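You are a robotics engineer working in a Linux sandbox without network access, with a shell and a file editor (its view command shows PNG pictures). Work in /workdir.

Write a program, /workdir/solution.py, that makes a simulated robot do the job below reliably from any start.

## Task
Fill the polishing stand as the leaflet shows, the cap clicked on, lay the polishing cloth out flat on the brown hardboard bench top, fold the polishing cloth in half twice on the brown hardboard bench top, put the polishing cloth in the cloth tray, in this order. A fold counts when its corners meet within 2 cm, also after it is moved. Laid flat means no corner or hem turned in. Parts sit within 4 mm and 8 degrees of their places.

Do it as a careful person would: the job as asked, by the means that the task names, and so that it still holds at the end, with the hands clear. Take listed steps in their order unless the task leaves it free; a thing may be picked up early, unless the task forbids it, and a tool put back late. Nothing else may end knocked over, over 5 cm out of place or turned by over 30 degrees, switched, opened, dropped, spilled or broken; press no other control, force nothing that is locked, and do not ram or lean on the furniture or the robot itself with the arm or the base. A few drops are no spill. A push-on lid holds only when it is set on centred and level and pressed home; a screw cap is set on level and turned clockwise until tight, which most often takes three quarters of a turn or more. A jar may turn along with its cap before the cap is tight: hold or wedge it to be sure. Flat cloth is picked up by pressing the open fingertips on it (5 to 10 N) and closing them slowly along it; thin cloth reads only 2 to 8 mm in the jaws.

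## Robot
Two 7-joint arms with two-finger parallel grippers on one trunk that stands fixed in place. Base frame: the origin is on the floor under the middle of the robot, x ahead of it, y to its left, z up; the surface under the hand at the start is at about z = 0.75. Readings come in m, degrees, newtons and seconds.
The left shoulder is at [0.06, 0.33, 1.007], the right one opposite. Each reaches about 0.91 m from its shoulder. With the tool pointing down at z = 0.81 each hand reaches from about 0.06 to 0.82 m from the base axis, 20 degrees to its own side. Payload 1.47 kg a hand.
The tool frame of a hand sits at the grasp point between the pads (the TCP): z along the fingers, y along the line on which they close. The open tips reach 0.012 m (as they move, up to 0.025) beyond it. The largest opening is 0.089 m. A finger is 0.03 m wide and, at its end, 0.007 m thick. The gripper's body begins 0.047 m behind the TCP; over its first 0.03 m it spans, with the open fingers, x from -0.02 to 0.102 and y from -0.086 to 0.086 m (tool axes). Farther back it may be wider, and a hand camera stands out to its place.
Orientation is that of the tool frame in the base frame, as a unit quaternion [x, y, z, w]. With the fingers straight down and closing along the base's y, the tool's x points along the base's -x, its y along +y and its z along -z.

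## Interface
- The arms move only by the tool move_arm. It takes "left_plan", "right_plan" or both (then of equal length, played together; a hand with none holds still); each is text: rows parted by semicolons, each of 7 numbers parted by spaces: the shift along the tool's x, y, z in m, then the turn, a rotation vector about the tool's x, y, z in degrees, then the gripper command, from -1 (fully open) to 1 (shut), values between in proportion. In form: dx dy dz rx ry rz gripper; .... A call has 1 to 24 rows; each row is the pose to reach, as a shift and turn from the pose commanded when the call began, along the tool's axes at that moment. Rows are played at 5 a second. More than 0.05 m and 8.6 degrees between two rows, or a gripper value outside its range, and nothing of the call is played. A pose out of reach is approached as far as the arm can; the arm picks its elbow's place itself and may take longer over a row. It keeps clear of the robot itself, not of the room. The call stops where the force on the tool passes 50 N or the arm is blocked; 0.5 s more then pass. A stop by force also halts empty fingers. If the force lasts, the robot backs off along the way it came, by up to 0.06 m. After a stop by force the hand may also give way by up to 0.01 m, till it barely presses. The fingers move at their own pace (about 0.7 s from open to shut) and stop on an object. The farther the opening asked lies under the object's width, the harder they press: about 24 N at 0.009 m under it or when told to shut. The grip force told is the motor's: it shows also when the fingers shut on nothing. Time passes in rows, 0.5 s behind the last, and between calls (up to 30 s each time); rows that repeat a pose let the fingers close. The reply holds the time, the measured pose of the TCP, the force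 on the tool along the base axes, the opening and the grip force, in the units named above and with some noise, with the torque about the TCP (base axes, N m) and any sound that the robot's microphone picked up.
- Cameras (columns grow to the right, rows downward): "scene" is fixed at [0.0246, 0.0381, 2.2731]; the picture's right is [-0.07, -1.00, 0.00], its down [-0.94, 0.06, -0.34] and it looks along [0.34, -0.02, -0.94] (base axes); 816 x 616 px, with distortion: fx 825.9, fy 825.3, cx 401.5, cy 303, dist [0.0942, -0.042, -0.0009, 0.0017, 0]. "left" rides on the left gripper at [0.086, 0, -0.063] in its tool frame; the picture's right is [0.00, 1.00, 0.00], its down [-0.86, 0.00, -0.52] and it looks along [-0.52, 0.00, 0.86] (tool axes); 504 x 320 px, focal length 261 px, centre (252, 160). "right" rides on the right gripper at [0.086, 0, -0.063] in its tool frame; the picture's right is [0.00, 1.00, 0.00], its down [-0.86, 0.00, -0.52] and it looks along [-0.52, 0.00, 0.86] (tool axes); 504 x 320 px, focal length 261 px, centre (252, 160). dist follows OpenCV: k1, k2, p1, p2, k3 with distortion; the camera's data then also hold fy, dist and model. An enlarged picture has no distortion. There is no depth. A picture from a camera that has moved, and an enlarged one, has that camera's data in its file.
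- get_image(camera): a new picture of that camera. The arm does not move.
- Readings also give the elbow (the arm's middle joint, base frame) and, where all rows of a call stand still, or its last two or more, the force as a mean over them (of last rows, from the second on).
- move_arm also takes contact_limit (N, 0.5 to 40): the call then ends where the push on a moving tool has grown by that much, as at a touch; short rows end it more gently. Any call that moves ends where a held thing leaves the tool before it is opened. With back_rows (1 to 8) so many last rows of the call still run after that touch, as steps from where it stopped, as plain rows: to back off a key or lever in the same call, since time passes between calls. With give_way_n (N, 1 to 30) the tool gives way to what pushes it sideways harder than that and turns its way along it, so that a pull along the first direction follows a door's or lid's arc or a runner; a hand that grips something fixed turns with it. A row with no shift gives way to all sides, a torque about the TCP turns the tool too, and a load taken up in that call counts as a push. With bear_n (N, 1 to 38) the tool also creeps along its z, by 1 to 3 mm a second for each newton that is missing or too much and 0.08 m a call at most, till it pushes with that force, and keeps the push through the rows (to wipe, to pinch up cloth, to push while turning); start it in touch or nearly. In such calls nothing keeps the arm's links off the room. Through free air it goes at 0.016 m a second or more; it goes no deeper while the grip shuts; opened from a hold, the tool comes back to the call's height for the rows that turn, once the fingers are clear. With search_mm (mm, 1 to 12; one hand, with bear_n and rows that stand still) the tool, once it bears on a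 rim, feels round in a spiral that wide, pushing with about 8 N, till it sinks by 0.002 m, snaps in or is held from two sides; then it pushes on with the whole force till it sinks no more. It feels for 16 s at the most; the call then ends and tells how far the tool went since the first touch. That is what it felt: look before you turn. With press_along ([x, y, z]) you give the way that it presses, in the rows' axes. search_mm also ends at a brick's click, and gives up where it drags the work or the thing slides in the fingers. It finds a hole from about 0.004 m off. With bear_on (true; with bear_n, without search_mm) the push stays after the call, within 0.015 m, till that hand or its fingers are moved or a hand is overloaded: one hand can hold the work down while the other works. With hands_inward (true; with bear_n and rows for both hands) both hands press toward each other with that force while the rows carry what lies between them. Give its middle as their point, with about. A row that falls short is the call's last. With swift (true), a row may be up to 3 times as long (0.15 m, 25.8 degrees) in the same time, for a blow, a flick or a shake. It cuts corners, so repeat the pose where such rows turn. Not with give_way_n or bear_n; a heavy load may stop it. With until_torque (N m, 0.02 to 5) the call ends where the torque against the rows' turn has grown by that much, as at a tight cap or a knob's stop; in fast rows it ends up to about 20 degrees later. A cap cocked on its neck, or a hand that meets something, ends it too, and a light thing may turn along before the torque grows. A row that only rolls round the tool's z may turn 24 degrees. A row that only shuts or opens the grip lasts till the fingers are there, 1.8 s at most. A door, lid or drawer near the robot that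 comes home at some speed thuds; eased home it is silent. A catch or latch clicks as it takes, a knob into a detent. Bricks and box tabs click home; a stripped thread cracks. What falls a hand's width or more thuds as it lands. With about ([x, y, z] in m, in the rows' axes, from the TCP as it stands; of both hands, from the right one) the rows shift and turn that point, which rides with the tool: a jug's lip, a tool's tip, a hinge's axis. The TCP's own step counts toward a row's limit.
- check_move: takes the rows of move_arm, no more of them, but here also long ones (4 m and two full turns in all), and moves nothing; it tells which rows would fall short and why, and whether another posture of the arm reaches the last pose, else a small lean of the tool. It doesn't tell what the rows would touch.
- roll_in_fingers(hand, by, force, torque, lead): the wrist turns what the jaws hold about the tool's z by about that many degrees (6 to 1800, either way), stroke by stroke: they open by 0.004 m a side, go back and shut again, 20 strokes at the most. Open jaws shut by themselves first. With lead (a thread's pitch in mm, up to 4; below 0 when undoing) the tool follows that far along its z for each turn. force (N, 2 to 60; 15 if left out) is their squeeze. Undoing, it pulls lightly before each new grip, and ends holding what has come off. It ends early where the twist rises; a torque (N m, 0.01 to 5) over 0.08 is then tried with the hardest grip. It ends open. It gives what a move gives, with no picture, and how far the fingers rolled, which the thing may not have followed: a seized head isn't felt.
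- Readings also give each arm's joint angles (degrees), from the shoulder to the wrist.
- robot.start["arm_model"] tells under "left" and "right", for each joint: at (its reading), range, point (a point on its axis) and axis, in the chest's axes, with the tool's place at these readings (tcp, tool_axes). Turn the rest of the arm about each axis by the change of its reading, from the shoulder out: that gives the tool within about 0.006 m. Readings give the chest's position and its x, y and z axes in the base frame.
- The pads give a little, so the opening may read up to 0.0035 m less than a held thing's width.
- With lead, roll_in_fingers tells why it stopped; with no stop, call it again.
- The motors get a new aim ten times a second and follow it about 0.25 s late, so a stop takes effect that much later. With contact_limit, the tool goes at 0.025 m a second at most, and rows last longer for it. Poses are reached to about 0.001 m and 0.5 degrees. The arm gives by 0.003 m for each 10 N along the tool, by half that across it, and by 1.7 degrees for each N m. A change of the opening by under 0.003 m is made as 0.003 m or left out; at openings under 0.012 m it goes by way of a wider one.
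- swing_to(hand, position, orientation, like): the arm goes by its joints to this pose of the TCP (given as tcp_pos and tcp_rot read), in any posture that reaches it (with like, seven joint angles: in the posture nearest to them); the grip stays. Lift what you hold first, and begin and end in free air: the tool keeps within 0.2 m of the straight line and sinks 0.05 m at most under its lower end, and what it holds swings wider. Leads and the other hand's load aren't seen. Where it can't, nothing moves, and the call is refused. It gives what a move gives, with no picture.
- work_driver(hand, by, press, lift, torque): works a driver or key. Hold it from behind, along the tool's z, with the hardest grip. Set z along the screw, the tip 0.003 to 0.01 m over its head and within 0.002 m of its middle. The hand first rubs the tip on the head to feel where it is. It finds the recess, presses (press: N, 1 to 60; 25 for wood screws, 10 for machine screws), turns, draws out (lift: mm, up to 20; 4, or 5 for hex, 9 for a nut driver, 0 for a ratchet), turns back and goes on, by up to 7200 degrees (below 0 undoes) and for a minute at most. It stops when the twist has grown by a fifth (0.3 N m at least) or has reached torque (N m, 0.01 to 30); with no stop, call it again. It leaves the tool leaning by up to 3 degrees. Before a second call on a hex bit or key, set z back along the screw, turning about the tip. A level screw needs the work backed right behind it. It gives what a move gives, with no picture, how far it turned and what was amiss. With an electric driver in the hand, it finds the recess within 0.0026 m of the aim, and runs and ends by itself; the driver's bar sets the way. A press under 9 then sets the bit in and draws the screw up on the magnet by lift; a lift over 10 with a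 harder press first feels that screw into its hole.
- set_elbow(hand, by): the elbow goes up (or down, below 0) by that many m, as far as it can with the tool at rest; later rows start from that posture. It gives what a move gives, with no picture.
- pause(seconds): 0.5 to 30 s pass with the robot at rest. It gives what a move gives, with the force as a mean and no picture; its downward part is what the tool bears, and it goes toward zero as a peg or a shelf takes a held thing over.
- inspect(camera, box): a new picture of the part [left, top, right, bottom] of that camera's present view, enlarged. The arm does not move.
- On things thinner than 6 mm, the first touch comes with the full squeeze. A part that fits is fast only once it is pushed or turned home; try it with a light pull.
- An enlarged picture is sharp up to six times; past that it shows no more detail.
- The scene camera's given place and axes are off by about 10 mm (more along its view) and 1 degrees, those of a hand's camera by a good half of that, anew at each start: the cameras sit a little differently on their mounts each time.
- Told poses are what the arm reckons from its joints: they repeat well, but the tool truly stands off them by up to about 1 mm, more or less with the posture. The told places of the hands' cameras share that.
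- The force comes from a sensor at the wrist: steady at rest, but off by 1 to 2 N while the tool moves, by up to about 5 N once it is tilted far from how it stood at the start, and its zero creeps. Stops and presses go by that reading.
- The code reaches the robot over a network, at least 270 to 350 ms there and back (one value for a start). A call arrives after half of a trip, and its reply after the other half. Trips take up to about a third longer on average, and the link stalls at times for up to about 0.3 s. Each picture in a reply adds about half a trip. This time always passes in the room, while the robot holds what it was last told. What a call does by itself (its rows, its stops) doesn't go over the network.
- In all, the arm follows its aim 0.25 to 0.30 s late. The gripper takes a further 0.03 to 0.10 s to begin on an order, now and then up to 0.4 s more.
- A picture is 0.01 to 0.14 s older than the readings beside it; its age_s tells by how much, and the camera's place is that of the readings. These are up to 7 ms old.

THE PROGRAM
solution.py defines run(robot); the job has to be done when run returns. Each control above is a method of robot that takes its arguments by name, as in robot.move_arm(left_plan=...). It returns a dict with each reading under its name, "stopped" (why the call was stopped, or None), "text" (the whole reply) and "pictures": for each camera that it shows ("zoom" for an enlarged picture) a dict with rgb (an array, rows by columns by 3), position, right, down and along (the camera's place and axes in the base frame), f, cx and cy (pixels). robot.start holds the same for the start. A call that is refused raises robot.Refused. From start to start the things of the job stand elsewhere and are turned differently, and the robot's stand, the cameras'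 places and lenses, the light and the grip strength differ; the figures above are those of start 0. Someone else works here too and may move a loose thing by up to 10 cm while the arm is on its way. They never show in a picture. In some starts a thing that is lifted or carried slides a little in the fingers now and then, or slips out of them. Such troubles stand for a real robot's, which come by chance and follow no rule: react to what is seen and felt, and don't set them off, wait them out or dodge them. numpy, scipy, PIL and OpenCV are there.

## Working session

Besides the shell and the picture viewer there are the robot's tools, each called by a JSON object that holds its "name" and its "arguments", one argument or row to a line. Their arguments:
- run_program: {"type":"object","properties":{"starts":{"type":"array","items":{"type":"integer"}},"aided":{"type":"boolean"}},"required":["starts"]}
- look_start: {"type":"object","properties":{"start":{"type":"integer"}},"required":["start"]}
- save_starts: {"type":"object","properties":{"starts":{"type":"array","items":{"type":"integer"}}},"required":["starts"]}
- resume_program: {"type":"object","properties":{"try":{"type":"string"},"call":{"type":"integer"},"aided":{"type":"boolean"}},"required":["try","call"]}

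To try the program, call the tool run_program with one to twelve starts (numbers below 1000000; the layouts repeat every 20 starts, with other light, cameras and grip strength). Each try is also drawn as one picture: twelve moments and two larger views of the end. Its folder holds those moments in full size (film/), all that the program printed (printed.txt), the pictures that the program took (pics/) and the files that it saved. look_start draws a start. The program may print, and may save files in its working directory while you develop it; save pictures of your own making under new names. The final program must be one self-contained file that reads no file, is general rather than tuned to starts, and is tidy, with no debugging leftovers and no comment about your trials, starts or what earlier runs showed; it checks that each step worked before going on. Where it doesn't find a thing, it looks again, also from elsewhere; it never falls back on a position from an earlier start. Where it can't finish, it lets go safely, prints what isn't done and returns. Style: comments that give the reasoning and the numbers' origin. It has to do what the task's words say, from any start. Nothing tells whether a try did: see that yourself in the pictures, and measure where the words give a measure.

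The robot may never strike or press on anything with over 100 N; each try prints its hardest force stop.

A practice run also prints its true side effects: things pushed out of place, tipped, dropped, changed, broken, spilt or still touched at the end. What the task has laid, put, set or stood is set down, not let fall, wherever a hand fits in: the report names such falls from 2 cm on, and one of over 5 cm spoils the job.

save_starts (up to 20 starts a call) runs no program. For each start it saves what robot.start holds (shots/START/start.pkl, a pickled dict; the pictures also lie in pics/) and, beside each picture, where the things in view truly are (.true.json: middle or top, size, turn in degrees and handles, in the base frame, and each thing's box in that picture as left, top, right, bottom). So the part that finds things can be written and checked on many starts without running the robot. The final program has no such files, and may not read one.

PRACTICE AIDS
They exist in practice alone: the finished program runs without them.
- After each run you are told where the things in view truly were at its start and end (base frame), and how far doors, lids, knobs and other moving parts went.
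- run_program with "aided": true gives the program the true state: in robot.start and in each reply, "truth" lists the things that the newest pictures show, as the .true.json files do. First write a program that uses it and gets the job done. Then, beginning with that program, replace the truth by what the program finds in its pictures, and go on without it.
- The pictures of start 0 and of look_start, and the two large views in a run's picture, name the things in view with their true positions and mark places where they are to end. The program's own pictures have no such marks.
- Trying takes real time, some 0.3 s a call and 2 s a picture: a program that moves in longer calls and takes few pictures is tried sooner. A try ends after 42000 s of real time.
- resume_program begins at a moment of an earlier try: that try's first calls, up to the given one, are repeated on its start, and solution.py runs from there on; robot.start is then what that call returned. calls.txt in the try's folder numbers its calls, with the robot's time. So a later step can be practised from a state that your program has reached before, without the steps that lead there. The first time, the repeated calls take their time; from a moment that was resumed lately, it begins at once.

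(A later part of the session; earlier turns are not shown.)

```bash
cd /workdir; cat src/30_shapes.py
```

```text
# ----------------------------------------------------------------------------
# The rigid things, and how they are found
# ----------------------------------------------------------------------------


class Shape:
    """A thing's model about the middle of its foot.

    solids: convex point clouds whose outlines are looked for. marks: level
    outlines on top of it. symmetry: the turn in degrees that changes nothing.
    """

    def __init__(self, name, colour, solids, marks, symmetry):
        self.name, self.colour, self.solids, self.marks, self.symmetry = name, colour, solids, marks, symmetry
        self.points = np.concatenate(solids)
        self.height = self.points[:, 2].max()
        self.width = 2 * self.points[:, 1].max()

    @cached_property
    def cloud(self):
        """Points about 4 mm apart on the thing's surface, to keep the hand clear of."""
        clouds = [self.points] + [mark - [0, 0, drop] for mark in self.marks
                                  for drop in np.arange(0, mark[0, 2], 0.008)]
        for solid in self.solids:
            steps = [np.linspace(low, high, math.ceil((high - low) / 0.004) + 1)
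                     for low, high in zip(solid.min(axis=0), solid.max(axis=0))]
            grid = np.stack(np.meshgrid(*steps), -1).reshape(-1, 3)
            faces = spatial.ConvexHull(solid).equations
            depth = -(grid @ faces[:, :3].T + faces[:, 3]).max(axis=1)
            clouds.append(grid[(depth > -0.001) & (depth < 0.002)])
        return np.concatenate(clouds)

    def edges(self, view, T):
        """Points and directions, in the thing's own frame, of the edges that the view shows."""
        spacing = max(0.003, self.width / 40)
        hulls = [cv2.convexHull(view.project(moved(T, s)).astype(np.float32), returnPoints=False)[:, 0]
                 for s in self.solids]
        outlines = [view.project(moved(T, s[hull])).astype(np.float32) for s, hull in zip(self.solids, hulls)]
        edges = []
        for k, (solid, hull) in enumerate(zip(self.solids, hulls)):
            points, tangents = polyline(solid[hull], spacing)
            keep = [all(cv2.pointPolygonTest(other, (float(u), float(v)), True) < -1
                        for j, other in enumerate(outlines) if j != k)
                    for u, v in view.project(moved(T, points))]
            edges.append((points[keep], tangents[keep]))
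        eye = moved(np.linalg.inv(T), view.place)
        edges += [polyline(mark, spacing) for mark in self.marks if eye[2] > mark[0, 2] + 0.01]
        points, tangents = join(edges)
        seen = view.sees(moved(T, points))
        return points[seen], tangents[seen]

    def silhouette(self, view, T):
        image = np.zeros(view.rgb.shape[:2], np.float32)
        for solid in self.solids:
            view.fill(image, moved(T, solid), 1.0)
        return image


class Thing:
    """A shape and where it was last seen."""

    def __init__(self, shape, T):
        self.shape, self.T = shape, T

    @property
    def middle(self):
        return moved(self.T, [0, 0, self.shape.height / 2])

    @property
    def cloud(self):
        return moved(self.T, self.shape.cloud)


def lathe(*profile, xy=(0.0, 0.0)):
    """A round solid from pairs of radius and height."""
    return np.concatenate([circle(xy, radius, z) for radius, z in profile])


def bar(colour):
    return Shape(colour + " bar", colour, [box_corners([-0.0123, -0.0123, 0.0], [0.0123, 0.0123, 0.06])],
                 [rectangle([0, 0], 0.0121, 0.0121, 0.06)], 90)


# Sizes in m, triangulated from calibrated hand camera pictures.
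BARS = [bar(colour) for colour in ("brown", "white", "green", "blue")]     # the leaflet's order
WHEEL = Shape("felt wheel", "white", [lathe((0.0152, 0.0), (0.017, 0.002), (0.017, 0.018), (0.0152, 0.02))],
              [circle([0, 0], 0.004, 0.02, 12)], 0)
BOTTLE = Shape("bottle", "navy", [lathe((0.0195, 0.002), (0.0195, 0.063), (0.017, 0.070), (0.011, 0.077)),
                                  lathe((0.0087, 0.078), (0.0087, 0.091))], [], 0)
CAP = Shape("cap", "yellow", [lathe((0.012, 0.0), (0.012, 0.017))], [], 0)

# The stand's own frame has the pockets behind (+x), the ring on the right (-y).
PLATE_TOP, BLOCK_TOP, RING_TOP, PEG_TOP = 0.008, 0.030, 0.032, 0.038
POCKETS = [(0.032, y) for y in (0.090, 0.048, 0.006, -0.036)]               # in the order of BARS
PEGS = [(-0.034, y) for y in (0.081, 0.027, -0.027, -0.081)]
RING = (0.030, -0.084)
STAND = Shape("stand", "wood",
              [box_corners([-0.0595, -0.1145, 0.002], [0.0595, 0.1145, 0.0075]),
               box_corners([0.011, -0.057, PLATE_TOP], [0.053, 0.111, BLOCK_TOP]),
               lathe((0.0245, PLATE_TOP), (0.0245, RING_TOP), xy=RING)],
              [rectangle([0.032, 0.027], 0.021, 0.084, BLOCK_TOP), circle(RING, 0.0245, RING_TOP)]
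              + [rectangle(xy, 0.0145, 0.0145, BLOCK_TOP) for xy in POCKETS]
              + [circle(xy, 0.0026, PEG_TOP - 0.001, 12) for xy in PEGS], 360)
TRAY_FLOOR = 0.004
TRAY_HALF, TRAY_TOP = 0.115, 0.030
TRAY = Shape("tray", "grey", [np.concatenate([lathe((0.008, 0.002), (0.008, TRAY_TOP), xy=xy) for xy in
                                              rectangle([0, 0], TRAY_HALF - 0.008, TRAY_HALF - 0.008, 0)])], [], 90)


def fit_pose(shape, T, views, slack, reaches=(0.004, 0.002, 0.001), axes=None):
    """Refine a thing's pose until its model's edges lie on the pictures'.

    `slack` tells how far it may shift (m) along and turn (radians) about each
    of `axes`, the base's by default. Returns the pose and the share of the
    model's edge that is found where it should be.
    """
    slack = np.asarray(slack, float)
    free = slack > 0
    axes = np.eye(3) if axes is None else axes
    pivot = moved(T, [0, 0, shape.height / 2])

    def pose(x):
        step = np.zeros(6)
        step[free] = x * slack[free]
        R = Rotation.from_rotvec(axes @ step[3:]).as_matrix()
        return frame(pivot + axes @ step[:3] - R @ pivot, R) @ T

    def misfit(x, found):
        now = pose(x)
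        return np.concatenate([((view.project(moved(now, points)) - pixels) * across).sum(axis=1)
                               for view, points, pixels, across, _ in found])

    x = np.zeros(free.sum())
    for reach in reaches:
        found, now = [], pose(x)
        for view in views:
            points, tangents = shape.edges(view, now)
            if len(points) > 5:
                found.append((view, points, *find_edges(view, moved(now, points), tangents @ now[:3, :3].T, reach)))
        if not found:
            return T, 0.0
        # Steps of colour under 12 grey levels are grain; from 36 on they count in full.
        weight = np.clip((np.concatenate([entry[4] for entry in found]) - 12) / 24, 0, 1)
        pixel = np.mean([view.f / np.linalg.norm(view.place - pivot) for view, *_ in found])
        scale = max(0.6, 0.4 * reach * pixel)
        for _ in range(4):
            error = misfit(x, found)
            J = np.array([(misfit(x + 1e-3 * e, found) - error) / 1e-3 for e in np.eye(len(x))]).T
            w = weight / (scale ** 2 + error ** 2)
            x = x - np.linalg.solve(J.T @ (J * w[:, None]) + np.eye(len(x)), J.T @ (w * error) + x)
    return pose(x), float(np.mean(weight * (np.abs(misfit(x, found)) < max(1.0, 0.0008 * pixel))))


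ON_BENCH = (0.01, 0.01, 0, 0, 0, 0.3)       # slack of a thing that rests on a level top


def colour_match(shape, T, views):
    """How much of the thing's outline has its colour, less how much of the strip round it has."""
    inside, around = [], []
    for view in views:
        body, mask = shape.silhouette(view, T), view.mask(shape.colour)
        core = cv2.erode(body, np.ones((3, 3), np.uint8)) * view.clear > 0
        strip = (cv2.dilate(body, np.ones((11, 11), np.uint8)) - cv2.dilate(body, np.ones((5, 5), np.uint8)))
        if core.sum() > 0.5 * body.sum() > 10:
            inside.append(mask[core].mean())
            around.append(mask[strip > 0].mean())
    return float(np.mean(inside) - np.mean(around)) if inside else 0.0


def votes(views, colour, chart, z):
    """For each cell at height z, the share of the views that show the colour there."""
    points = chart.points(z)
    seen = sum(view.sample(view.clear, points) for view in views)
    return sum(view.sample(view.mask(colour) * view.clear, points) for view in views) / np.maximum(seen, 1.5)


def peaks(score, chart, least, apart, count):
    """The best places of a chart, at least `apart` from each other."""
    score, places = score.copy(), []
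    while len(places) < count and score.max() > least:
        i, j = np.unravel_index(score.argmax(), score.shape)
        places.append(chart.place([j, i]))
        cv2.circle(score, (int(j), int(i)), round(apart / chart.cell), -1.0, -1)
    return places


def disc_mean(image, chart, outer, inner=0.0):
    n = math.ceil(outer / chart.cell)
    radius = np.hypot(*np.mgrid[-n:n + 1, -n:n + 1]) * chart.cell
    kernel = ((radius <= outer) & (radius >= inner)).astype(np.float32)
    return cv2.filter2D(image, -1, kernel / kernel.sum())


def best_pose(shape, guesses, views, slack=ON_BENCH, reaches=(0.004, 0.002, 0.001), axes=None):
    """The best fit from several first guesses, rated by edges and colour alike."""
    fits = [fit_pose(shape, T, views, slack, reaches, axes) for T in guesses]
    T, edges = max(fits, key=lambda fit: fit[1])
    return T, math.sqrt(edges * max(colour_match(shape, T, views), 0.0))


def nearest_views(views, point, count=3):
    showing = [view for view in views if view.sees(np.asarray(point), 12)]
    return sorted(showing, key=lambda view: np.linalg.norm(view.place - point))[:count]


def find_standing(shape, views, chart, z, within, count):
    """Poses and ratings of upright parts: columns of the colour with none round their tops."""
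    top = min(shape.height - 0.003, 0.06)
    levels = [votes(views, shape.colour, chart, z + h) for h in (0.35 * top, top)]
    radius = shape.width / 2
    score = (disc_mean(np.minimum(*levels), chart, 0.8 * radius)
             - disc_mean(levels[1], chart, 1.4 * radius + 0.008, 1.4 * radius + 0.002))
    found = []
    for xy in peaks(score * within, chart, 0.15, shape.width, count):
        yaws = range(0, shape.symmetry, 22) if shape.symmetry else [0]
        found.append(best_pose(shape, [frame(at(xy, z), turn(UP, yaw)) for yaw in yaws],
                               nearest_views(views, at(xy, z + top))))
    return found


def find_fixture(shape, views, chart, z, within):
    """Pose and rating of the stand or the tray: a rectangle of its colour on the bench."""
    colour = votes(views, shape.colour, chart, z + 0.015) * within
    half = shape.points[:, :2].max(axis=0)
    n = math.ceil((np.linalg.norm(half) + 0.02) / chart.cell)
    offsets = np.stack(np.mgrid[-n:n + 1, -n:n + 1], -1) * chart.cell
    options = []
    for yaw in range(0, min(shape.symmetry, 180), 5):
        beyond = (np.abs(offsets @ turn(UP, yaw)[:2, :2]) - half).max(axis=-1)
        inside, around = beyond < 0, (beyond > 0.004) & (beyond < 0.02)
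        score = cv2.filter2D(colour, -1, (inside / inside.sum() - 0.5 * around / around.sum()).astype(np.float32),
                             borderType=cv2.BORDER_CONSTANT)
        options.append((score.max(), yaw, peaks(score, chart, -1.0, 0.1, 1)[0]))
    _, yaw, xy = max(options, key=lambda option: option[0])
    guesses = [frame(at(xy, z), turn(UP, yaw + flip)) for flip in ((0, 180) if shape.symmetry > 180 else (0,))]
    return best_pose(shape, guesses, nearest_views(views, at(xy, z), 4), reaches=(0.01, 0.005, 0.002, 0.001))
```

```bash
cd /workdir; cat src/40_kit.py
```

```text
# ----------------------------------------------------------------------------
# Filling the stand
# ----------------------------------------------------------------------------

# Camera x, y, yaw and pitch for looking over the left arm's side of the bench. The
# yaws are spread widely, which is what shows up an error in the camera's mounting.
SURVEY = [(0.42, 0.10, -60, 25), (0.50, 0.20, -95, 10), (0.56, 0.20, -15, 38), (0.47, 0.38, 0, 27),
          (0.54, 0.58, 25, 38), (0.50, 0.62, 95, 10), (0.40, 0.70, 65, 28)]
SURVEY_HEIGHT = 0.42    # keeps the whole hand above the leaflet, which is 0.265 m tall
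HOVER = 0.15            # the TCP over the bench when looking at a part: the tips clear the capped bottle
# Height of the fingertips over a part's foot: low on the part, yet clear of the
# pocket's or the ring's rim when it is set down.
GRIP_HEIGHT = {**dict.fromkeys(BARS, 0.030), WHEEL: 0.004, BOTTLE: 0.033, CAP: 0.004}
CAP_SEAT = 0.0775       # the cap's foot over the bottle's when it is home
# How far a part goes down from the first touch of its seat.
DEPTH = {**dict.fromkeys(BARS, BLOCK_TOP - PLATE_TOP), WHEEL: PEG_TOP - PLATE_TOP,
         BOTTLE: RING_TOP - PLATE_TOP, CAP: BOTTLE.height - CAP_SEAT}
LEAFLET = list(zip(BARS, POCKETS)) + [(WHEEL, xy) for xy in PEGS] + [(BOTTLE, RING), (CAP, RING)]
RELEASE = 0.009         # how much wider than a part the fingers open to let it go


class Kit:
    """The stand and its parts as last seen, and the work on them."""

    def __init__(self, rig, bench):
        self.rig, self.arm, self.bench = rig, rig.left, bench
        self.z, self.chart = bench.z, bench.chart
        self.stand = None
        self.loose, self.placed = [], []
        self.cloth = np.zeros((0, 3))
        self.wanted = list(LEAFLET)

    # Looking

    def view_from(self, poses):
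        return self.rig.views_from(self.arm, poses, self.z + HOVER + 0.01)

    def overview(self, turned=0):
        return self.view_from([camera_pose([x, y, self.z + SURVEY_HEIGHT], yaw + turned, pitch)
                               for x, y, yaw, pitch in SURVEY])

    def calibrate(self, views):
        mount, z, agreed = fit_mount(views, BENCH_HEIGHT)
        log("calibrate", mount, z, agreed)  #D
        if agreed >= 30:
            self.arm.mount, self.z, self.bench.z = mount, z, z
        for view in views:
            view.correct(self.arm.mount)

    def find_stand(self, views):
        T, rating = find_fixture(STAND, [view.without(self.placed) for view in views], self.chart, self.z, 1.0)
        log("stand", T[:3, 3], heading(T[:, 0]), rating)  #D
        if rating < 0.3:
            raise Trouble("the stand was not found")
        if self.stand is None:
            self.stand = Thing(STAND, T)
        self.move_stand(T)

    def move_stand(self, T):
        for thing in self.placed:
            thing.T = T @ np.linalg.inv(self.stand.T) @ thing.T
        self.stand.T = T

    def close_views(self):
        middle = self.stand.T[:3, 3] + [-0.01, 0, 0.02]
        return self.view_from([aimed_pose(middle, *how) for how in ((90, 0, 0.25), (0, 35, 0.25), (-90, 0, 0.25))])

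    def begin(self):
        """Calibrate the camera, measure the stand closely and find the parts."""
        self.rig.swing(self.arm, *camera_pose([*SURVEY[0][:2], self.z + SURVEY_HEIGHT], *SURVEY[0][2:]))
        views = self.overview()
        self.calibrate(views)
        self.find_stand(views)
        views += self.close_views()
        self.calibrate(views)
        self.find_stand(views)
        self.bench.add(views)
        self.bench.find_leaflet(views, self.stand)
        self.find_parts(views)

    def find_parts(self, views):
        """List the parts that are still loose; where two explain one spot, the better fit wins."""
        shapes = [shape for shape, _ in self.wanted]
        within = cv2.fillConvexPoly(self.bench.clear.copy(), self.chart.pixel(moved(
            self.stand.T, rectangle([0, 0], 0.065, 0.12, 0))).round().astype(np.int32), 0)
        found = [(rating, Thing(shape, T)) for shape in dict.fromkeys(shapes)
                 for T, rating in find_standing(shape, views, self.chart, self.z, within, 10 if shape is CAP else 7)]
        self.loose = []
        for rating, thing in sorted(found, key=lambda entry: -entry[0]):
            overlaps = any(np.linalg.norm((thing.middle - other.middle)[:2])
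                           < 0.4 * (thing.shape.width + other.shape.width) for other in self.loose)
            surplus = sum(other.shape is thing.shape for other in self.loose) >= shapes.count(thing.shape)
            if rating > 0.2 and not (overlaps or surplus):
                self.loose.append(thing)
                log("  found", thing.shape.name, thing.T[:2, 3], "%.2f" % rating)  #D
        # The cloth is an obstacle too: what looks yellow from most sides, level by level.
        levels = []
        for height in np.arange(0.002, 0.08, 0.006):
            yellow = (votes(views, "yellow", self.chart, self.z + height) > 0.7) * within
            yellow = cv2.morphologyEx(yellow, cv2.MORPH_OPEN, np.ones((3, 3), np.uint8))
            levels.append(self.chart.points(self.z + height + 0.003)[::2, ::2][yellow[::2, ::2] > 0])
        self.cloth = np.concatenate(levels)
        for thing in self.loose:
            if thing.shape in (CAP, WHEEL):
                self.cloth = self.cloth[np.linalg.norm((self.cloth - thing.middle)[:, :2], axis=1)
                                        > thing.shape.width / 2 + 0.003]

    def obstacles(self, near, *without):
        """Points within 0.25 m of a place on all that the hand must not touch."""
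        things = [thing.cloud for thing in [self.stand] + self.loose + self.placed if thing not in without]
        points = np.concatenate(things + [self.cloth, self.bench.leaflet])
        return points if near is None else points[np.linalg.norm((points - near)[:, :2], axis=1) < 0.25]

    def screened(self, view, thing):
        """The view without the parts that stand before the thing."""
        distance = np.linalg.norm(thing.middle - view.place)
        return view.without([other for other in self.loose + self.placed if other is not thing
                             and np.linalg.norm(other.middle - view.place) < distance])

    def refit(self, thing, views, slack=ON_BENCH):
        """Fit the thing anew near where it was; returns how sure that is."""
        guesses = [thing.T @ frame([x, y, 0]) for x, y in ((0, 0), (0.004, 0), (-0.004, 0), (0, 0.004), (0, -0.004))]
        if thing.shape.symmetry:
            guesses += [thing.T @ frame([0, 0, 0], turn(UP, yaw)) for yaw in (-20, 20)]
        slack = np.array(slack) * [1, 1, 1, 1, 1, bool(thing.shape.symmetry)]
        T, rating = best_pose(thing.shape, guesses, [self.screened(view, thing) for view in views], slack)
        log("  refit", thing.shape.name, "%.2f" % rating, T[:3, 3], (T[:3, 3] - thing.T[:3, 3]) * 1000)  #D
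        if rating > 0.4:
            thing.T = T
        return rating

    # Picking up

    def best_grasp(self, thing):
        """The tool's pose in an upright part's frame, and the opening, that leave the most room.

        The plain grasp is square and central. Leaning, shifting aside or gripping
        higher cost a little, and are taken where reach or neighbours call for them.
        """
        shape, points = thing.shape, self.obstacles(thing.middle, thing)
        options = []
        for yaw, pitch in itertools.product(range(0, 360, shape.symmetry or 15), (0, 15, -15, 30)):
            R = tool(yaw, pitch)
            tip = UP * (GRIP_HEIGHT[shape] + 0.01 + 0.016 * abs(math.sin(math.radians(pitch)))) + 0.01 * R[:, 2]
            for shift, rise, play in itertools.product((0, 0.007, -0.007), (0, 0.012) if shape.height > 0.05 else (0,),
                                                       (0.020, 0.012)):
                cost = 2e-4 * abs(pitch) + 0.4 * abs(shift) + 0.2 * rise - 0.15 * play
                grasp = frame(tip - tip_reach(shape.width) * R[:, 2] + at(direction(yaw) * shift, rise), R)
                T = thing.T @ grasp
                options.append((cost + 2e-5 * abs(self.arm.twist(T[:3, 3], T[:3, :3])), grasp, shape.width + play))
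        best, chosen = -1.0, None
        for cost, grasp, opening in sorted(options, key=lambda option: option[0]):
            if 0.012 - cost <= best:
                break
            p, R = (thing.T @ grasp)[:3, 3], (thing.T @ grasp)[:3, :3]
            room = clearance(hand_boxes(opening) + finger_boxes(shape.width)[:4], p, R, points)
            if min(room, 0.012) - cost > best and self.arm.reaches(p, R) and self.arm.reaches(at(p, self.z + HOVER), R):
                best, chosen = min(room, 0.012) - cost, (grasp, opening)
        if chosen is None:
            raise Trouble("the %s is out of reach" % shape.name)
        log("  grasp merit %.4f" % best, chosen[0][:3, 3] * 1000, chosen[0][:3, 2], chosen[1])  #D
        return chosen

    def hover(self, thing):
        """Look at a part from above its grasp, and from the sides if in doubt; False if it is not there."""
        views = []
        grasp, opening = self.best_grasp(thing)
        T = thing.T @ grasp
        p = at(T[:3, 3], self.z + HOVER)
        for aside in (0, 70, -70):
            R = turn(UP, aside) @ T[:3, :3]
            if self.arm.reaches(p, R):
                self.rig.travel({self.arm: (p, R, max(opening, 0.055))}, p[2])
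                views.append(self.rig.look(self.arm))
                rating = self.refit(thing, views)
                if rating > 0.65 or rating < 0.1:
                    break
        return bool(views) and rating > 0.4

    def take(self, thing, grasp, opening, slack=ON_BENCH):
        """Go down over a part and grip it; returns its pose in the tool frame, or None."""
        rig, arm, shape = self.rig, self.arm, thing.shape
        T = thing.T @ grasp
        p, R = T[:3, 3], T[:3, :3]
        rig.travel({arm: (at(p, self.z + HOVER), R, opening)}, self.z + HOVER)
        # With the fingertips 12 mm over it, a last look: it may have been moved meanwhile.
        over = thing.cloud[:, 2].max() + 0.012 - lowest(finger_boxes(opening), p, R)
        stop = rig.go(arm, p + UP * over, R, step=0.01)
        if not stop and self.refit(thing, [rig.look(arm)], slack) > 0.3:
            T = thing.T @ grasp
            p, R = T[:3, 3], T[:3, :3]
            rig.follow({arm: [(at(p, arm.p[2]), R, None), (p, R, None)]}, 0.005, contact_limit=4)
            log("  down", (arm.p - p) * 1000)  #D
            if arm.p[2] < p[2] + 0.003:
                rig.set_grip(arm, 0.0, 2)
                log("  held %.4f" % arm.width, arm.force)  #D
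                if self.holds(shape):
                    # The pads centre the part between them and turn a bar square to themselves.
                    hold = np.linalg.inv(arm.pose) @ thing.T
                    hold = frame([0, -moved(hold, [0, 0, shape.height / 2])[1], 0]) @ hold
                    hold[:3, :3] = grasp[:3, :3].T
                    return hold
                rig.set_grip(arm, opening)
        rig.go(arm, at(arm.p, self.z + HOVER), step=0.02)
        return None

    def holds(self, shape):
        return abs(self.arm.width + 0.0005 - shape.width) < 0.004

    # Setting down

    def seat(self, shape, xy):
        """The pose in which a part is to end."""
        if shape is CAP:
            return self.placed[-1].T @ frame([0, 0, CAP_SEAT])
        return self.stand.T @ frame(at(xy, PLATE_TOP))

    def best_release(self, thing, seat, hold):
        """The turn of the part in its seat that leaves the opened hand the most room."""
        shape = thing.shape
        points = self.obstacles(seat[:3, 3], thing, *(self.placed[-1:] if shape is CAP else []))
        points = points[points[:, 2] > seat[2, 3] + 0.001]
        options = []
        for yaw in range(0, 360, shape.symmetry or 15):
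            spin = frame([0, 0, 0], turn(UP, yaw))
            T = seat @ spin @ np.linalg.inv(hold)
            p, R = T[:3, 3], T[:3, :3]
            if self.arm.reaches(p, R) and self.arm.reaches(p + 0.05 * UP, R):
                room = clearance(hand_boxes(shape.width + RELEASE), p, R, points)
                options.append((min(room, 0.006) - 1e-5 * abs(self.arm.twist(p, R)), spin))
        if not options:
            raise Trouble("the place for the %s is out of reach" % shape.name)
        log("  release %.4f" % max(option[0] for option in options))  #D
        return max(options, key=lambda option: option[0])[1]

    def carry(self, thing, hold, p, R):
        """Bring the held part to a pose, no higher over things than need be; False if it is lost."""
        arm, points = self.arm, self.obstacles(None, thing)
        held = moved(hold, thing.shape.points)
        boxes = hand_boxes(thing.shape.width) + [(held.min(axis=0), held.max(axis=0))]
        way = [(arm.p, arm.R)] + arm.route(p, R, 0.015)
        heights = []
        for place, axes in way:
            z = self.z + 0.012 - lowest(boxes, at(place, 0.0), axes)
            while z < self.z + 0.2 and clearance(boxes, at(place, z), axes, points) < 0.009:
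                z += 0.004
            heights.append(z)
        heights[0], heights[-1] = max(heights[0], arm.p[2] + 0.012), max(heights[-1], p[2])
        # The arm follows late and cuts corners, so it rises two rows early, and by ramps.
        heights = ndimage.maximum_filter1d(heights, 5)
        steps = np.arange(len(way))
        heights = (heights - 0.012 * np.abs(steps - steps[:, None])).max(axis=1)
        rows = [(at(place, z), axes, None) for (place, axes), z in zip(way, heights)]
        for _ in range(3):
            stop = self.rig.follow({arm: rows[:1] + rows + [(p, R, None)]}, 0.02)
            log("  carried", stop, arm.width, arm.p)  #D
            if not stop or not self.holds(thing.shape):
                break
            rows = rows[int(np.argmin([np.linalg.norm((row[0] - arm.p)[:2]) for row in rows])):]
        return self.holds(thing.shape) and np.linalg.norm(arm.p - p) < 0.01

    def measure_hold(self, shape, hold, view, slack):
        """Where a picture shows the part in the fingers; `slack` is in the tool's axes."""
        guesses = [view.tool @ frame([0, 0, slid]) @ hold for slid in ((0, 0.004, 0.008) if slack[2] else (0,))]
        T, rating = best_pose(shape, guesses, [view], slack, axes=view.tool[:3, :3])
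        seen = np.linalg.inv(view.tool) @ T
        log("  hold %.2f" % rating, (moved(seen, [0, 0, 0]) - hold[:3, 3]) * 1000, rotvec(seen[:3, :3] @ hold[:3, :3].T)[1])  #D
        return seen if rating > 0.4 else hold

    def put(self, thing, hold, xy):
        """Carry the held part to its place and set it in; False if it is not there after that."""
        rig, arm, shape = self.rig, self.arm, thing.shape
        # One picture cannot tell a shift across the pads from one along them. While the
        # part stands on the bench only the first is open; later only sliding down is.
        hold = self.measure_hold(shape, hold, rig.look(arm), (0.002, 0.0005, 0, 0, 0, 0))
        spin = self.best_release(thing, self.seat(shape, xy), hold)

        def pose(over):
            T = frame(UP * over) @ self.seat(shape, xy) @ spin @ np.linalg.inv(hold)
            return T[:3, 3], T[:3, :3]

        self.loose.remove(thing)
        if not self.carry(thing, hold, *pose(DEPTH[shape] + 0.014)):
            return False
        for search in (4, 7, 10):
            view = rig.look(arm)
            hold = self.measure_hold(shape, hold, view, (0.0001, 0.0005, 0.003, 0, 0.01, 0))
            thing.T = view.tool @ hold
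            self.sight_seat(view.without([thing]), shape)
            rig.go(arm, *pose(DEPTH[shape] + 0.005), step=0.01)
            rig.go(arm, *pose(-0.005), step=0.003, contact_limit=4)
            log("  inserted over %.4f" % (arm.p[2] - pose(0)[0][2]), arm.force)  #D
            if arm.p[2] - pose(0)[0][2] > 0.005 and self.holds(shape):
                # It stands on the rim: feel round for the way in. The cap needs up to 35 N.
                rig.play({arm: [(arm.p, arm.R, arm.grip)] * 3}, bear_n=36 if shape is CAP else 8, search_mm=search,
                         press_along=[float(x) for x in -arm.R[2]])
                log("  searched", rig.reply["stopped"], rig.reply.get("heard"), (arm.p - pose(0)[0]) * 1000, arm.force)  #D
            if not self.holds(shape) or arm.p[2] - pose(0)[0][2] < 0.005:
                break
            rig.go(arm, *pose(DEPTH[shape] + 0.014), step=0.01)
        else:
            self.set_aside(thing, hold)
            return False
        rig.set_grip(arm, shape.width + RELEASE)
        rig.go(arm, at(arm.p, max(self.z + HOVER, arm.p[2] + 0.04)), step=0.015)
        thing.T = self.seat(shape, xy) @ spin
        if self.refit(thing, [rig.look(arm)], (0.002, 0.002, 0.001, 0, 0, 0.1)) < 0.3:
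            return False
        self.placed.append(thing)
        return True

    def sight_seat(self, view, shape):
        """Measure the stand again, as feeling for a seat may have pushed it; for the cap, the bottle."""
        base = self.placed[-1] if shape is CAP else self.stand
        view = view.without([thing for thing in self.placed if thing is not base and shape is not CAP])
        guesses = [frame([x, y, 0]) @ base.T for x, y in ((0, 0), (0.004, 0), (-0.004, 0), (0, 0.004), (0, -0.004))]
        T, rating = best_pose(base.shape, guesses, [view], (0.002, 0.002, 0, 0, 0, 0.01), (0.003, 0.0015, 0.001))
        log("  base %.2f" % rating, (T[:3, 3] - base.T[:3, 3]) * 1000, heading(T[:, 0]))  #D
        if rating > 0.3 and shape is CAP:
            base.T = T
        elif rating > 0.3:
            self.move_stand(T)

    def set_aside(self, thing, hold):
        raise Trouble("the %s does not go in" % thing.shape.name)

    def press_cap(self):
        rig, arm, cap = self.rig, self.arm, self.placed[-1]
        top = moved(cap.T, [0, 0, CAP.height]) + UP * tip_reach(0)
        rig.go(arm, at(top, arm.p[2]), tool(heading(arm.R[:, 0])), 0.0)
        rig.go(arm, top + UP * 0.014, step=0.008)
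        stop = rig.go(arm, top - UP * 0.006, step=0.002, contact_limit=3)
        log("  cap touch", arm.p[2] - tip_reach(0) - self.z, arm.force)  #D
        for force in (15, 36, 5):
            stop = rig.play({arm: [(arm.p, arm.R, 0.0)] * 6}, bear_n=force)
            log("  cap press", force, stop, arm.p[2] - tip_reach(0) - self.z, arm.force, rig.reply.get("heard"))  #D
        rig.go(arm, arm.p + UP * 0.04, step=0.015)

    def fill(self):
        self.begin()
        while self.wanted:
            shape, xy = self.wanted[0]
            for attempt in range(3):
                log("==", shape.name, attempt, self.rig.reply["clock"])  #D
                self.rig.unwind(self.arm)
                thing = next((thing for thing in self.loose if thing.shape is shape), None)
                if thing and self.hover(thing):
                    hold = self.take(thing, *self.best_grasp(thing))
                    if hold is not None and self.put(thing, hold, xy):
                        break
                self.rig.go(self.arm, at(self.arm.p, self.z + HOVER), step=0.02)
                self.find_parts(self.overview(15 * (attempt % 3 - 1)))
            else:
                log("GAVE UP", shape.name)  #D
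                if shape is BOTTLE or shape is CAP:
                    return
            self.wanted.pop(0)
        self.press_cap()
```

View /workdir/start0/pics/000_scene.png

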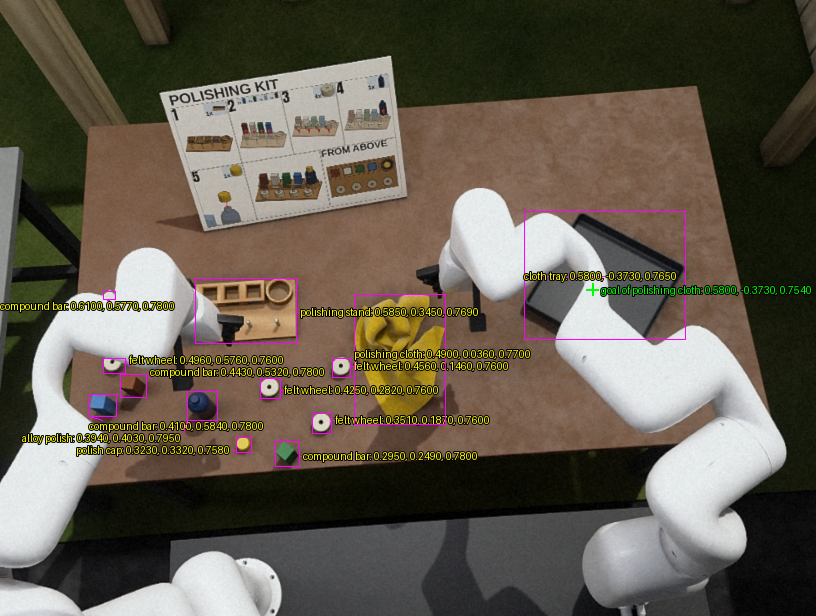

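```bash
cd /workdir; cat dev/tops.sh; cat exp/r3.py; for s in 0 1 2 4 6 7; do echo == $s; grep -E "LOOK|spread|pinch|taut|laid|gather|smooth|STOP" runs/011_start$s/log.txt | cut -c1-150 | head -24; done
```

```text
#!/bin/bash
# tops.sh run cols scale starts... : one row of top views for each start
r=$1; c=$2; sc=$3; shift 3
python3 - "$r" "$c" "$sc" "$@" <<'P'
import sys,glob,cv2,numpy as np
r,c,sc=sys.argv[1],int(sys.argv[2]),float(sys.argv[3]); rows=[]; w=int(461*sc)
for s in sys.argv[4:]:
    F=sorted(glob.glob('/workdir/runs/%s_start%s/top_*.png'%(r,s)))
    for k in range(0,max(1,len(F)),c):
        row=np.zeros((w,w*c,3),np.uint8)
        for i,f in enumerate(F[k:k+c]):
            im=cv2.resize(cv2.imread(f),(w,w),interpolation=cv2.INTER_AREA)
            cv2.putText(im,s+':'+f.split('top_')[1][:-4],(2,12),0,0.42,(255,255,255),1); row[:,i*w:(i+1)*w]=im
        rows.append(row)
cv2.imwrite('/tmp/m.png',np.vstack(rows))
P
def run(robot):
    import traceback
    t0=time.time()
    try:
        c=resumed(robot,'011_4'); rig=c.rig; L,R=rig.arms; h=c.hands; z=c.z
        ear=np.array([0.737,-0.075]); inw=direction(135); side=left_of(inw)
        pin=ear+0.19*inw
        def place(xy,pitch,hh):
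            Rm=tool(-45,pitch); return at(xy,z+hh)-tip_reach(0)*Rm[:,2]-0.015*np.sign(pitch)*-Rm[:,0]*1,Rm,0.0
        rig.travel({L:(*L.leaning(at(pin,z+0.03),tool(45)),0.0),R:place(ear,0,0.04)},z+0.03,0.045)
        h.land({L:pin},8); rig.play({L:[(L.p,L.R,0)]*4},bear_n=20,bear_on=True); log('pin',L.force)
        def check(tag):
            nonlocal ear
            rig.go(R,*R.leaning(at(ear+0.0*inw,z+0.07),tool(-45)),0.06); zoom(rig,R,at(ear,z),tag,0.07)
            t=truth(rig.robot.last,'polishing cloth')[0]['own_corners']; ear=np.array(t[1][:2]); d=np.linalg.norm(ear-t[3][:2]); log('diag %.0f'%(1000*d),L.force)
            return d>0.432
        for F,pitch,off in((4,12,0.003),(10,12,0.003),(10,0,0.012)):
            # positive pitch: the fingertip's rear edge is the low one
            Rm=tool(-45,pitch); edge=-0.015*Rm[:,0] if pitch else 0*Rm[:,0]
            p=at(ear+off*inw,z+0.010)-tip_reach(0)*Rm[:,2]-edge
            rig.follow({R:[(p+0.02*UP,Rm,0.0),(p,Rm,0.0)]},0.015)
            rig.play({R:[(R.p,R.R,0)]*6},bear_n=F,press_along=[float(x) for x in -R.R[2]]); log('down',(R.p-p)*1000,R.force)
            for k in range(3):
                h.shift({R:[(at(-0.02*inw,0),None)]},0.005,bear_n=F,press_along=[float(x) for x in -R.R[2]]); log(' wipe',(R.p-p)*1000,R.force,L.force)
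            h.shift({R:[(0.03*UP,None)]})
            if check('wipe%d_%d'%(F,pitch)): break
    except Exception:
        log(traceback.format_exc())
    log('wall',time.time()-t0)
== 0
LOOK heap t=147 n=62 area 0.299 sides 202 139 225 96 diag 223 259 wav 36 whole True flat False flaws 2.8 1.8 1.3
  spread cost 7.8 sense -1 angle 74 [ 72.0726 109.4206] [-45.  20.] [0. 0.] [0.3758 0.0431] [ 0.5587 -0.0077]
   pinch l w 2.8 r w 6.0
   taut at 289 pull 0.8 w 2.8 2.4
   laid None 0.0028 0.0024
LOOK spread t=198 n=78 area 0.468 sides 87 278 287 249 diag 353 251 wav 35 whole True flat False flaws 1.8 2.7 1.0
  spread cost 4.1 sense 1 angle -42 [-53.7824  97.5579] [ 45. 135.] [0. 0.] [0.6965 0.166 ] [0.5479 0.0037]
   pinch l w 13.2 r w 2.4
   STOP call 84 stopped in row 3 (right hand): the held thing left the tool; the commanded pose is now the measured one
   taut at 290 pull -0.4 w 2.8 0.0
   laid None 0.0028 0.0
LOOK spread t=244 n=92 area 0.430 sides 277 196 254 84 diag 303 286 wav 19 whole True flat False flaws 2.3 1.6 2.4 2.2 1.3 2.8
  spread cost 4.6 sense 1 angle 64 [-77.0196  18.3084] [-135.  -45.] [0. 0.] [0.3659 0.1559] [0.508  0.0857]
   pinch l w 10.8 r w 9.2
   taut at 154 pull 3.0 w 3.6 2.8
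   laid None 0.0036 0.0028
LOOK spread t=282 n=104 area 0.472 sides 151 169 300 187 diag 251 302 wav 29 whole True flat False flaws 2.6 2.9 1.3 0.8
  spread cost 5.7 sense -1 angle 36 [-5.4699 72.4761] [-45.  45.] [0. 0.] [0.3749 0.08  ] [ 0.5191 -0.1188]
   pinch l w 2.8 r w 8.8
   STOP call 110 stopped in row 3 (right hand): the held thing left the tool; the commanded pose is now the measured one
   taut at 289 pull 0.2 w 2.4 0.0
   laid None 0.0024 0.0
LOOK spread t=330 n=122 area 0.428 sides 359 55 256 266 diag 373 285 wav 23 whole False flat False flaws 2.8 2.2 0.8
  gather left [0.4707 0.2204] 20.18727509285101 0.0
== 1
LOOK heap t=162 n=69 area 0.328 sides 222 127 124 238 diag 260 222 wav 79 whole True flat False flaws 2.5 2.5 2.2 2.6 2.7 1.3
  spread cost 5.0 sense 1 angle 56 [-121.4375  -25.5056] [-135.  -45.] [0. 0.] [0.4115 0.015 ] [ 0.548  -0.0778]
   pinch l w 2.5 r w 3.2
   taut at 246 pull 1.8 w 2.5 3.2
   laid None 0.0025 0.0032
LOOK spread t=211 n=87 area 0.693 sides 258 232 267 302 diag 392 352 wav 39 whole True flat False flaws 0.9 1.1 1.7
  spread cost 2.9 sense -1 angle -6 [-26.4424  47.099 ] [-20.  45.] [0. 0.] [0.6022 0.1459] [ 0.584  -0.0327]
   pinch l w 2.5 r w 3.2
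   taut at 171 pull 17.2 w 2.5 3.2
   laid None 0.0025 0.0032
LOOK spread t=248 n=103 area 0.805 sides 301 276 213 301 diag 359 406 wav 28 whole True flat False flaws 1.7 0.8
  spread cost 5.7 sense 1 angle 2 [ 51.9651 -16.2691] [ 45. -45.] [0. 0.] [0.4086 0.1198] [ 0.4158 -0.117 ]
   pinch l w 2.7 r w 3.5
   taut at 233 pull 3.6 w 2.7 2.7
   laid None 0.0025 0.0027
LOOK spread t=289 n=119 area 1.011 sides 316 293 311 303 diag 422 442 wav 21 whole True flat False flaws 0.8 2.3 2.8 0.9 1.4
  spread cost 2.5 sense 1 angle -2 [ 43.1765 -43.8347] [ 45. -45.] [0. 0.] [0.3666 0.1659] [ 0.3592 -0.0919]
   pinch l w 3.2 r w 0.0
   pinch r w 7.3
   taut at 260 pull 5.0 w 3.2 2.0
   laid fell short 0.0032 0.002
LOOK spread t=353 n=143 area 0.300 sides 322 123 246 89 diag 306 293 wav 17 whole True flat False flaws 1.2 1.5 2.7 1.3
  spread cost 5.3 sense 1 angle 3 [-155.8869  -33.6876] [-160.  -45.] [0. 0.] [0.6964 0.2066] [ 0.7084 -0.0258]
   pinch l w 8.0 r w 4.0
== 2
LOOK heap t=152 n=67 area 0.316 sides 157 122 238 172 diag 219 265 wav 55 whole True flat False flaws 2.5 2.7 2.6 0.8 1.1 2.7 1.3
  spread cost 3.0 sense 1 angle 42 [-132.1887   -7.2627] [-135.  -45.] [0. 0.] [0.2958 0.0634] [ 0.4016 -0.0536]
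   pinch l w 2.9 r w 13.7
   taut at 220 pull 1.3 w 2.3 13.7
   laid None 0.0023 0.0137
LOOK spread t=196 n=86 area 0.832 sides 275 233 312 286 diag 393 388 wav 23 whole True flat False flaws 2.7 2.8 1.3 1.0 1.8
  spread cost 3.3 sense -1 angle -3 [-26.3197  53.6245] [-20.  45.] [6. 0.] [0.5481 0.1448] [ 0.5386 -0.0397]
   pinch l w 2.9 r w 3.2
   taut at 228 pull 1.3 w 3.2 3.2
   laid None 0.0032 0.0032
LOOK spread t=236 n=102 area 1.006 sides 304 300 300 315 diag 421 441 wav 10 whole True flat False flaws 1.3 2.3 1.0 1.4
  spread cost 3.0 sense 1 angle 4 [ 54.3428 -38.9879] [ 45. -45.] [0. 0.] [0.3227 0.1549] [ 0.3392 -0.094 ]
   pinch l w 2.3 r w 2.3
   taut at 247 pull 2.6 w 2.3 2.3
   laid None 0.0023 0.0023
LOOK spread t=273 n=117 area 1.006 sides 303 304 310 294 diag 437 419 wav 10 whole True flat False flaws 1.2 1.5 0.9 2.8
  spread cost 2.5 sense -1 angle -6 [-50.0337  40.0339] [-45.  45.] [0. 0.] [0.5512 0.1604] [ 0.527  -0.0858]
   pinch l w 0.0 r w 2.3
   pinch l w 12.8
   taut at 241 pull 14.2 w 12.8 2.3
   laid None 0.0128 0.0023
LOOK spread t=319 n=136 area 0.970 sides 303 293 273 303 diag 411 417 wav 17 whole True flat False flaws 1.2 1.4 2.6 2.2
  spread cost 3.4 sense 1 angle 89 [-52.1314  42.9018] [-135.  -45.] [0. 0.] [ 0.3415 -0.0577] [ 0.5855 -0.0618]
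   pinch l w 3.2 r w 3.6
== 4
LOOK heap t=154 n=69 area 0.342 sides 202 137 157 216 diag 278 216 wav 82 whole True flat False flaws 3.0 2.7 2.5 1.9
  spread cost 6.3 sense 1 angle 35 [84.817  32.0798] [ 70. -45.] [0. 0.] [0.4379 0.055 ] [ 0.5194 -0.0595]
   pinch l w 8.0 r w 0.0
   pinch r w 6.3
   taut at 138 pull 4.9 w 7.1 2.1
   laid None 0.0067 0.0021
LOOK spread t=213 n=89 area 0.746 sides 292 287 292 183 diag 410 326 wav 19 whole True flat False flaws 1.3 2.3 2.6 2.9 1.6 2.4
  spread cost 4.7 sense -1 angle -15 [-50.3919  34.4241] [-45.  45.] [0. 0.] [0.6614 0.1834] [ 0.6021 -0.0365]
   pinch l w 8.4 r w 2.7
   taut at 234 pull 1.6 w 2.3 2.7
   laid None 0.0023 0.0027
LOOK spread t=256 n=106 area 0.976 sides 290 307 295 313 diag 430 423 wav 22 whole True flat False flaws 1.3 2.5 2.8 1.0 1.6
  spread cost 3.1 sense 1 angle -3 [ 39.8068 -48.221 ] [ 45. -45.] [0. 0.] [0.4717 0.1828] [ 0.4585 -0.0727]
   pinch l w 2.3 r w 2.7
   taut at 258 pull 3.3 w 2.3 2.1
   laid None 0.0023 0.0017
LOOK spread t=294 n=122 area 0.952 sides 315 276 286 311 diag 428 411 wav 21 whole True flat False flaws 1.0 2.7 2.6 1.1 0.9
  spread cost 3.8 sense -1 angle 1 [-45.7461  71.5157] [-45.  45.] [0. 0.] [0.6633 0.2085] [ 0.6696 -0.0367]
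   pinch l w 0.0 r w 7.6
   pinch l w 3.2
   taut at 240 pull 10.2 w 3.6 2.7
   laid None 0.0032 0.0027
LOOK spread t=352 n=145 area 1.000 sides 282 312 306 313 diag 436 422 wav 22 whole True flat False flaws 1.5 3.0 0.9 1.1
  spread cost 2.8 sense 1 angle -0 [ 42.9998 -44.5437] [ 45. -45.] [0. 0.] [0.4807 0.1939] [ 0.4789 -0.0611]
== 6
   STOP call 40 stopped in row 16 (left hand): the held thing left the tool; the commanded pose is now the measured one
LOOK heap t=146 n=59 area 0.314 sides 220 97 152 205 diag 273 188 wav 53 whole True flat False flaws 2.9 1.9 1.2
  spread cost 6.7 sense -1 angle 94 [56.1335 80.1959] [-45.  20.] [ 0. 12.] [0.3992 0.2099] [0.5753 0.2208]
   pinch l w 2.9 r w 5.8
   taut at 173 pull 2.2 w 2.5 5.0
   laid None 0.0025 0.005
LOOK spread t=183 n=74 area 0.518 sides 268 132 226 276 diag 294 324 wav 38 whole True flat False flaws 2.7 1.5 2.5 1.3 0.7
  spread cost 4.1 sense -1 angle -6 [138.1063  58.0684] [135.  45.] [ 0. 12.] [0.6833 0.3087] [0.6664 0.1344]
   pinch l w 2.9 r w 6.8
   taut at 172 pull 4.2 w 2.9 5.0
   laid None 0.0029 0.005
LOOK spread t=228 n=90 area 0.444 sides 194 160 214 216 diag 287 264 wav 40 whole True flat False flaws 2.5 1.7 1.4 2.4 2.2 0.8
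  spread cost 3.3 sense 1 angle 29 [ 64.5548 -53.0685] [ 45. -45.] [0. 0.] [0.502  0.2437] [0.5775 0.1082]
   pinch l w 0.0 r w 2.5
   pinch l w 2.9
   taut at 177 pull 1.9 w 2.9 2.5
   laid None 0.0029 0.0025
LOOK spread t=290 n=113 area 0.918 sides 307 256 309 249 diag 400 397 wav 55 whole True flat False flaws 2.5 2.4 1.0 1.3 2.4
  spread cost 2.4 sense -1 angle 8 [-35.8403  53.6632] [-45.  45.] [0. 6.] [0.5949 0.3751] [0.6302 0.1251]
   pinch l w 3.2 r w 4.0
   STOP call 119 stopped in row 4 (right hand): the held thing left the tool; the commanded pose is now the measured one
   taut at 290 pull 0.0 w 2.9 0.0
   laid None 0.0029 0.0
LOOK spread t=332 n=130 area 0.419 sides 175 269 265 101 diag 331 212 wav 52 whole True flat False flaws 1.5 1.4 2.1 2.9 1.2 1.1
== 7
LOOK heap t=157 n=69 area 0.293 sides 193 116 137 231 diag 263 200 wav 69 whole True flat False flaws 1.2
  spread cost 6.5 sense -1 angle 95 [53.9808 98.569 ] [-45.  20.] [0. 6.] [0.3523 0.1993] [0.5287 0.2144]
   pinch l w 2.3 r w 5.1
   taut at 195 pull 2.2 w 2.3 4.7
   laid None 0.0023 0.0047
LOOK spread t=192 n=82 area 0.592 sides 184 210 292 283 diag 347 323 wav 29 whole True flat False flaws 2.3 2.5 1.2 1.1 0.7
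  spread cost 3.5 sense 1 angle 29 [-109.2437  -21.9396] [-135.  -45.] [0. 0.] [0.4015 0.1813] [0.4677 0.0631]
   pinch l w 0.0 r w 3.5
   pinch l w 10.5
   taut at 129 pull 6.4 w 10.1 3.1
   laid None 0.0097 0.0031
LOOK spread t=240 n=99 area 0.818 sides 202 324 286 309 diag 425 368 wav 12 whole True flat False flaws 2.5 0.9 1.1 1.6
  spread cost 2.1 sense -1 angle 11 [-37.1268  51.6662] [-45.  45.] [0. 0.] [0.5173 0.3064] [0.5629 0.0817]
   pinch l w 2.3 r w 2.0
   taut at 233 pull 1.7 w 2.3 2.0
   laid None 0.0023 0.002
LOOK spread t=276 n=112 area 0.800 sides 208 287 307 312 diag 413 367 wav 23 whole True flat False flaws 1.9 0.8 1.3
  spread cost 3.5 sense 1 angle 2 [ 47.3194 -57.1991] [ 45. -45.] [0. 0.] [0.3506 0.3212] [0.3553 0.1672]
   pinch l w 0.0 r w 2.7
   pinch l w 10.9
   taut at 153 pull 4.0 w 10.1 2.7
   laid None 0.0105 0.0027
LOOK spread t=322 n=128 area 0.814 sides 235 319 290 227 diag 404 345 wav 46 whole True flat False flaws 2.6 2.0 2.5 2.7 2.3
  spread cost 4.9 sense -1 angle 15 [121.8702  53.6559] [135.  45.] [0. 0.] [0.5288 0.2785] [0.5746 0.1118]
```

```bash
cd /workdir; python3 - <<'P'
import glob,cv2,numpy as np
rows=[];w=220
for s in (1,2,4,6,7,13,15):
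    F=sorted(glob.glob('runs/011_start%d/top_*.png'%s))[:7]
    row=np.zeros((w,w*7,3),np.uint8)
    for i,f in enumerate(F):
        im=cv2.resize(cv2.imread(f),(w,w),interpolation=cv2.INTER_AREA); cv2.putText(im,'%d:'%s+f.split('top_')[1][:-4],(2,12),0,0.42,(255,255,255),1); row[:,i*w:(i+1)*w]=im
    rows.append(row)
cv2.imwrite('/tmp/m.png',np.vstack(rows))
P
```

```text
(no output)
```

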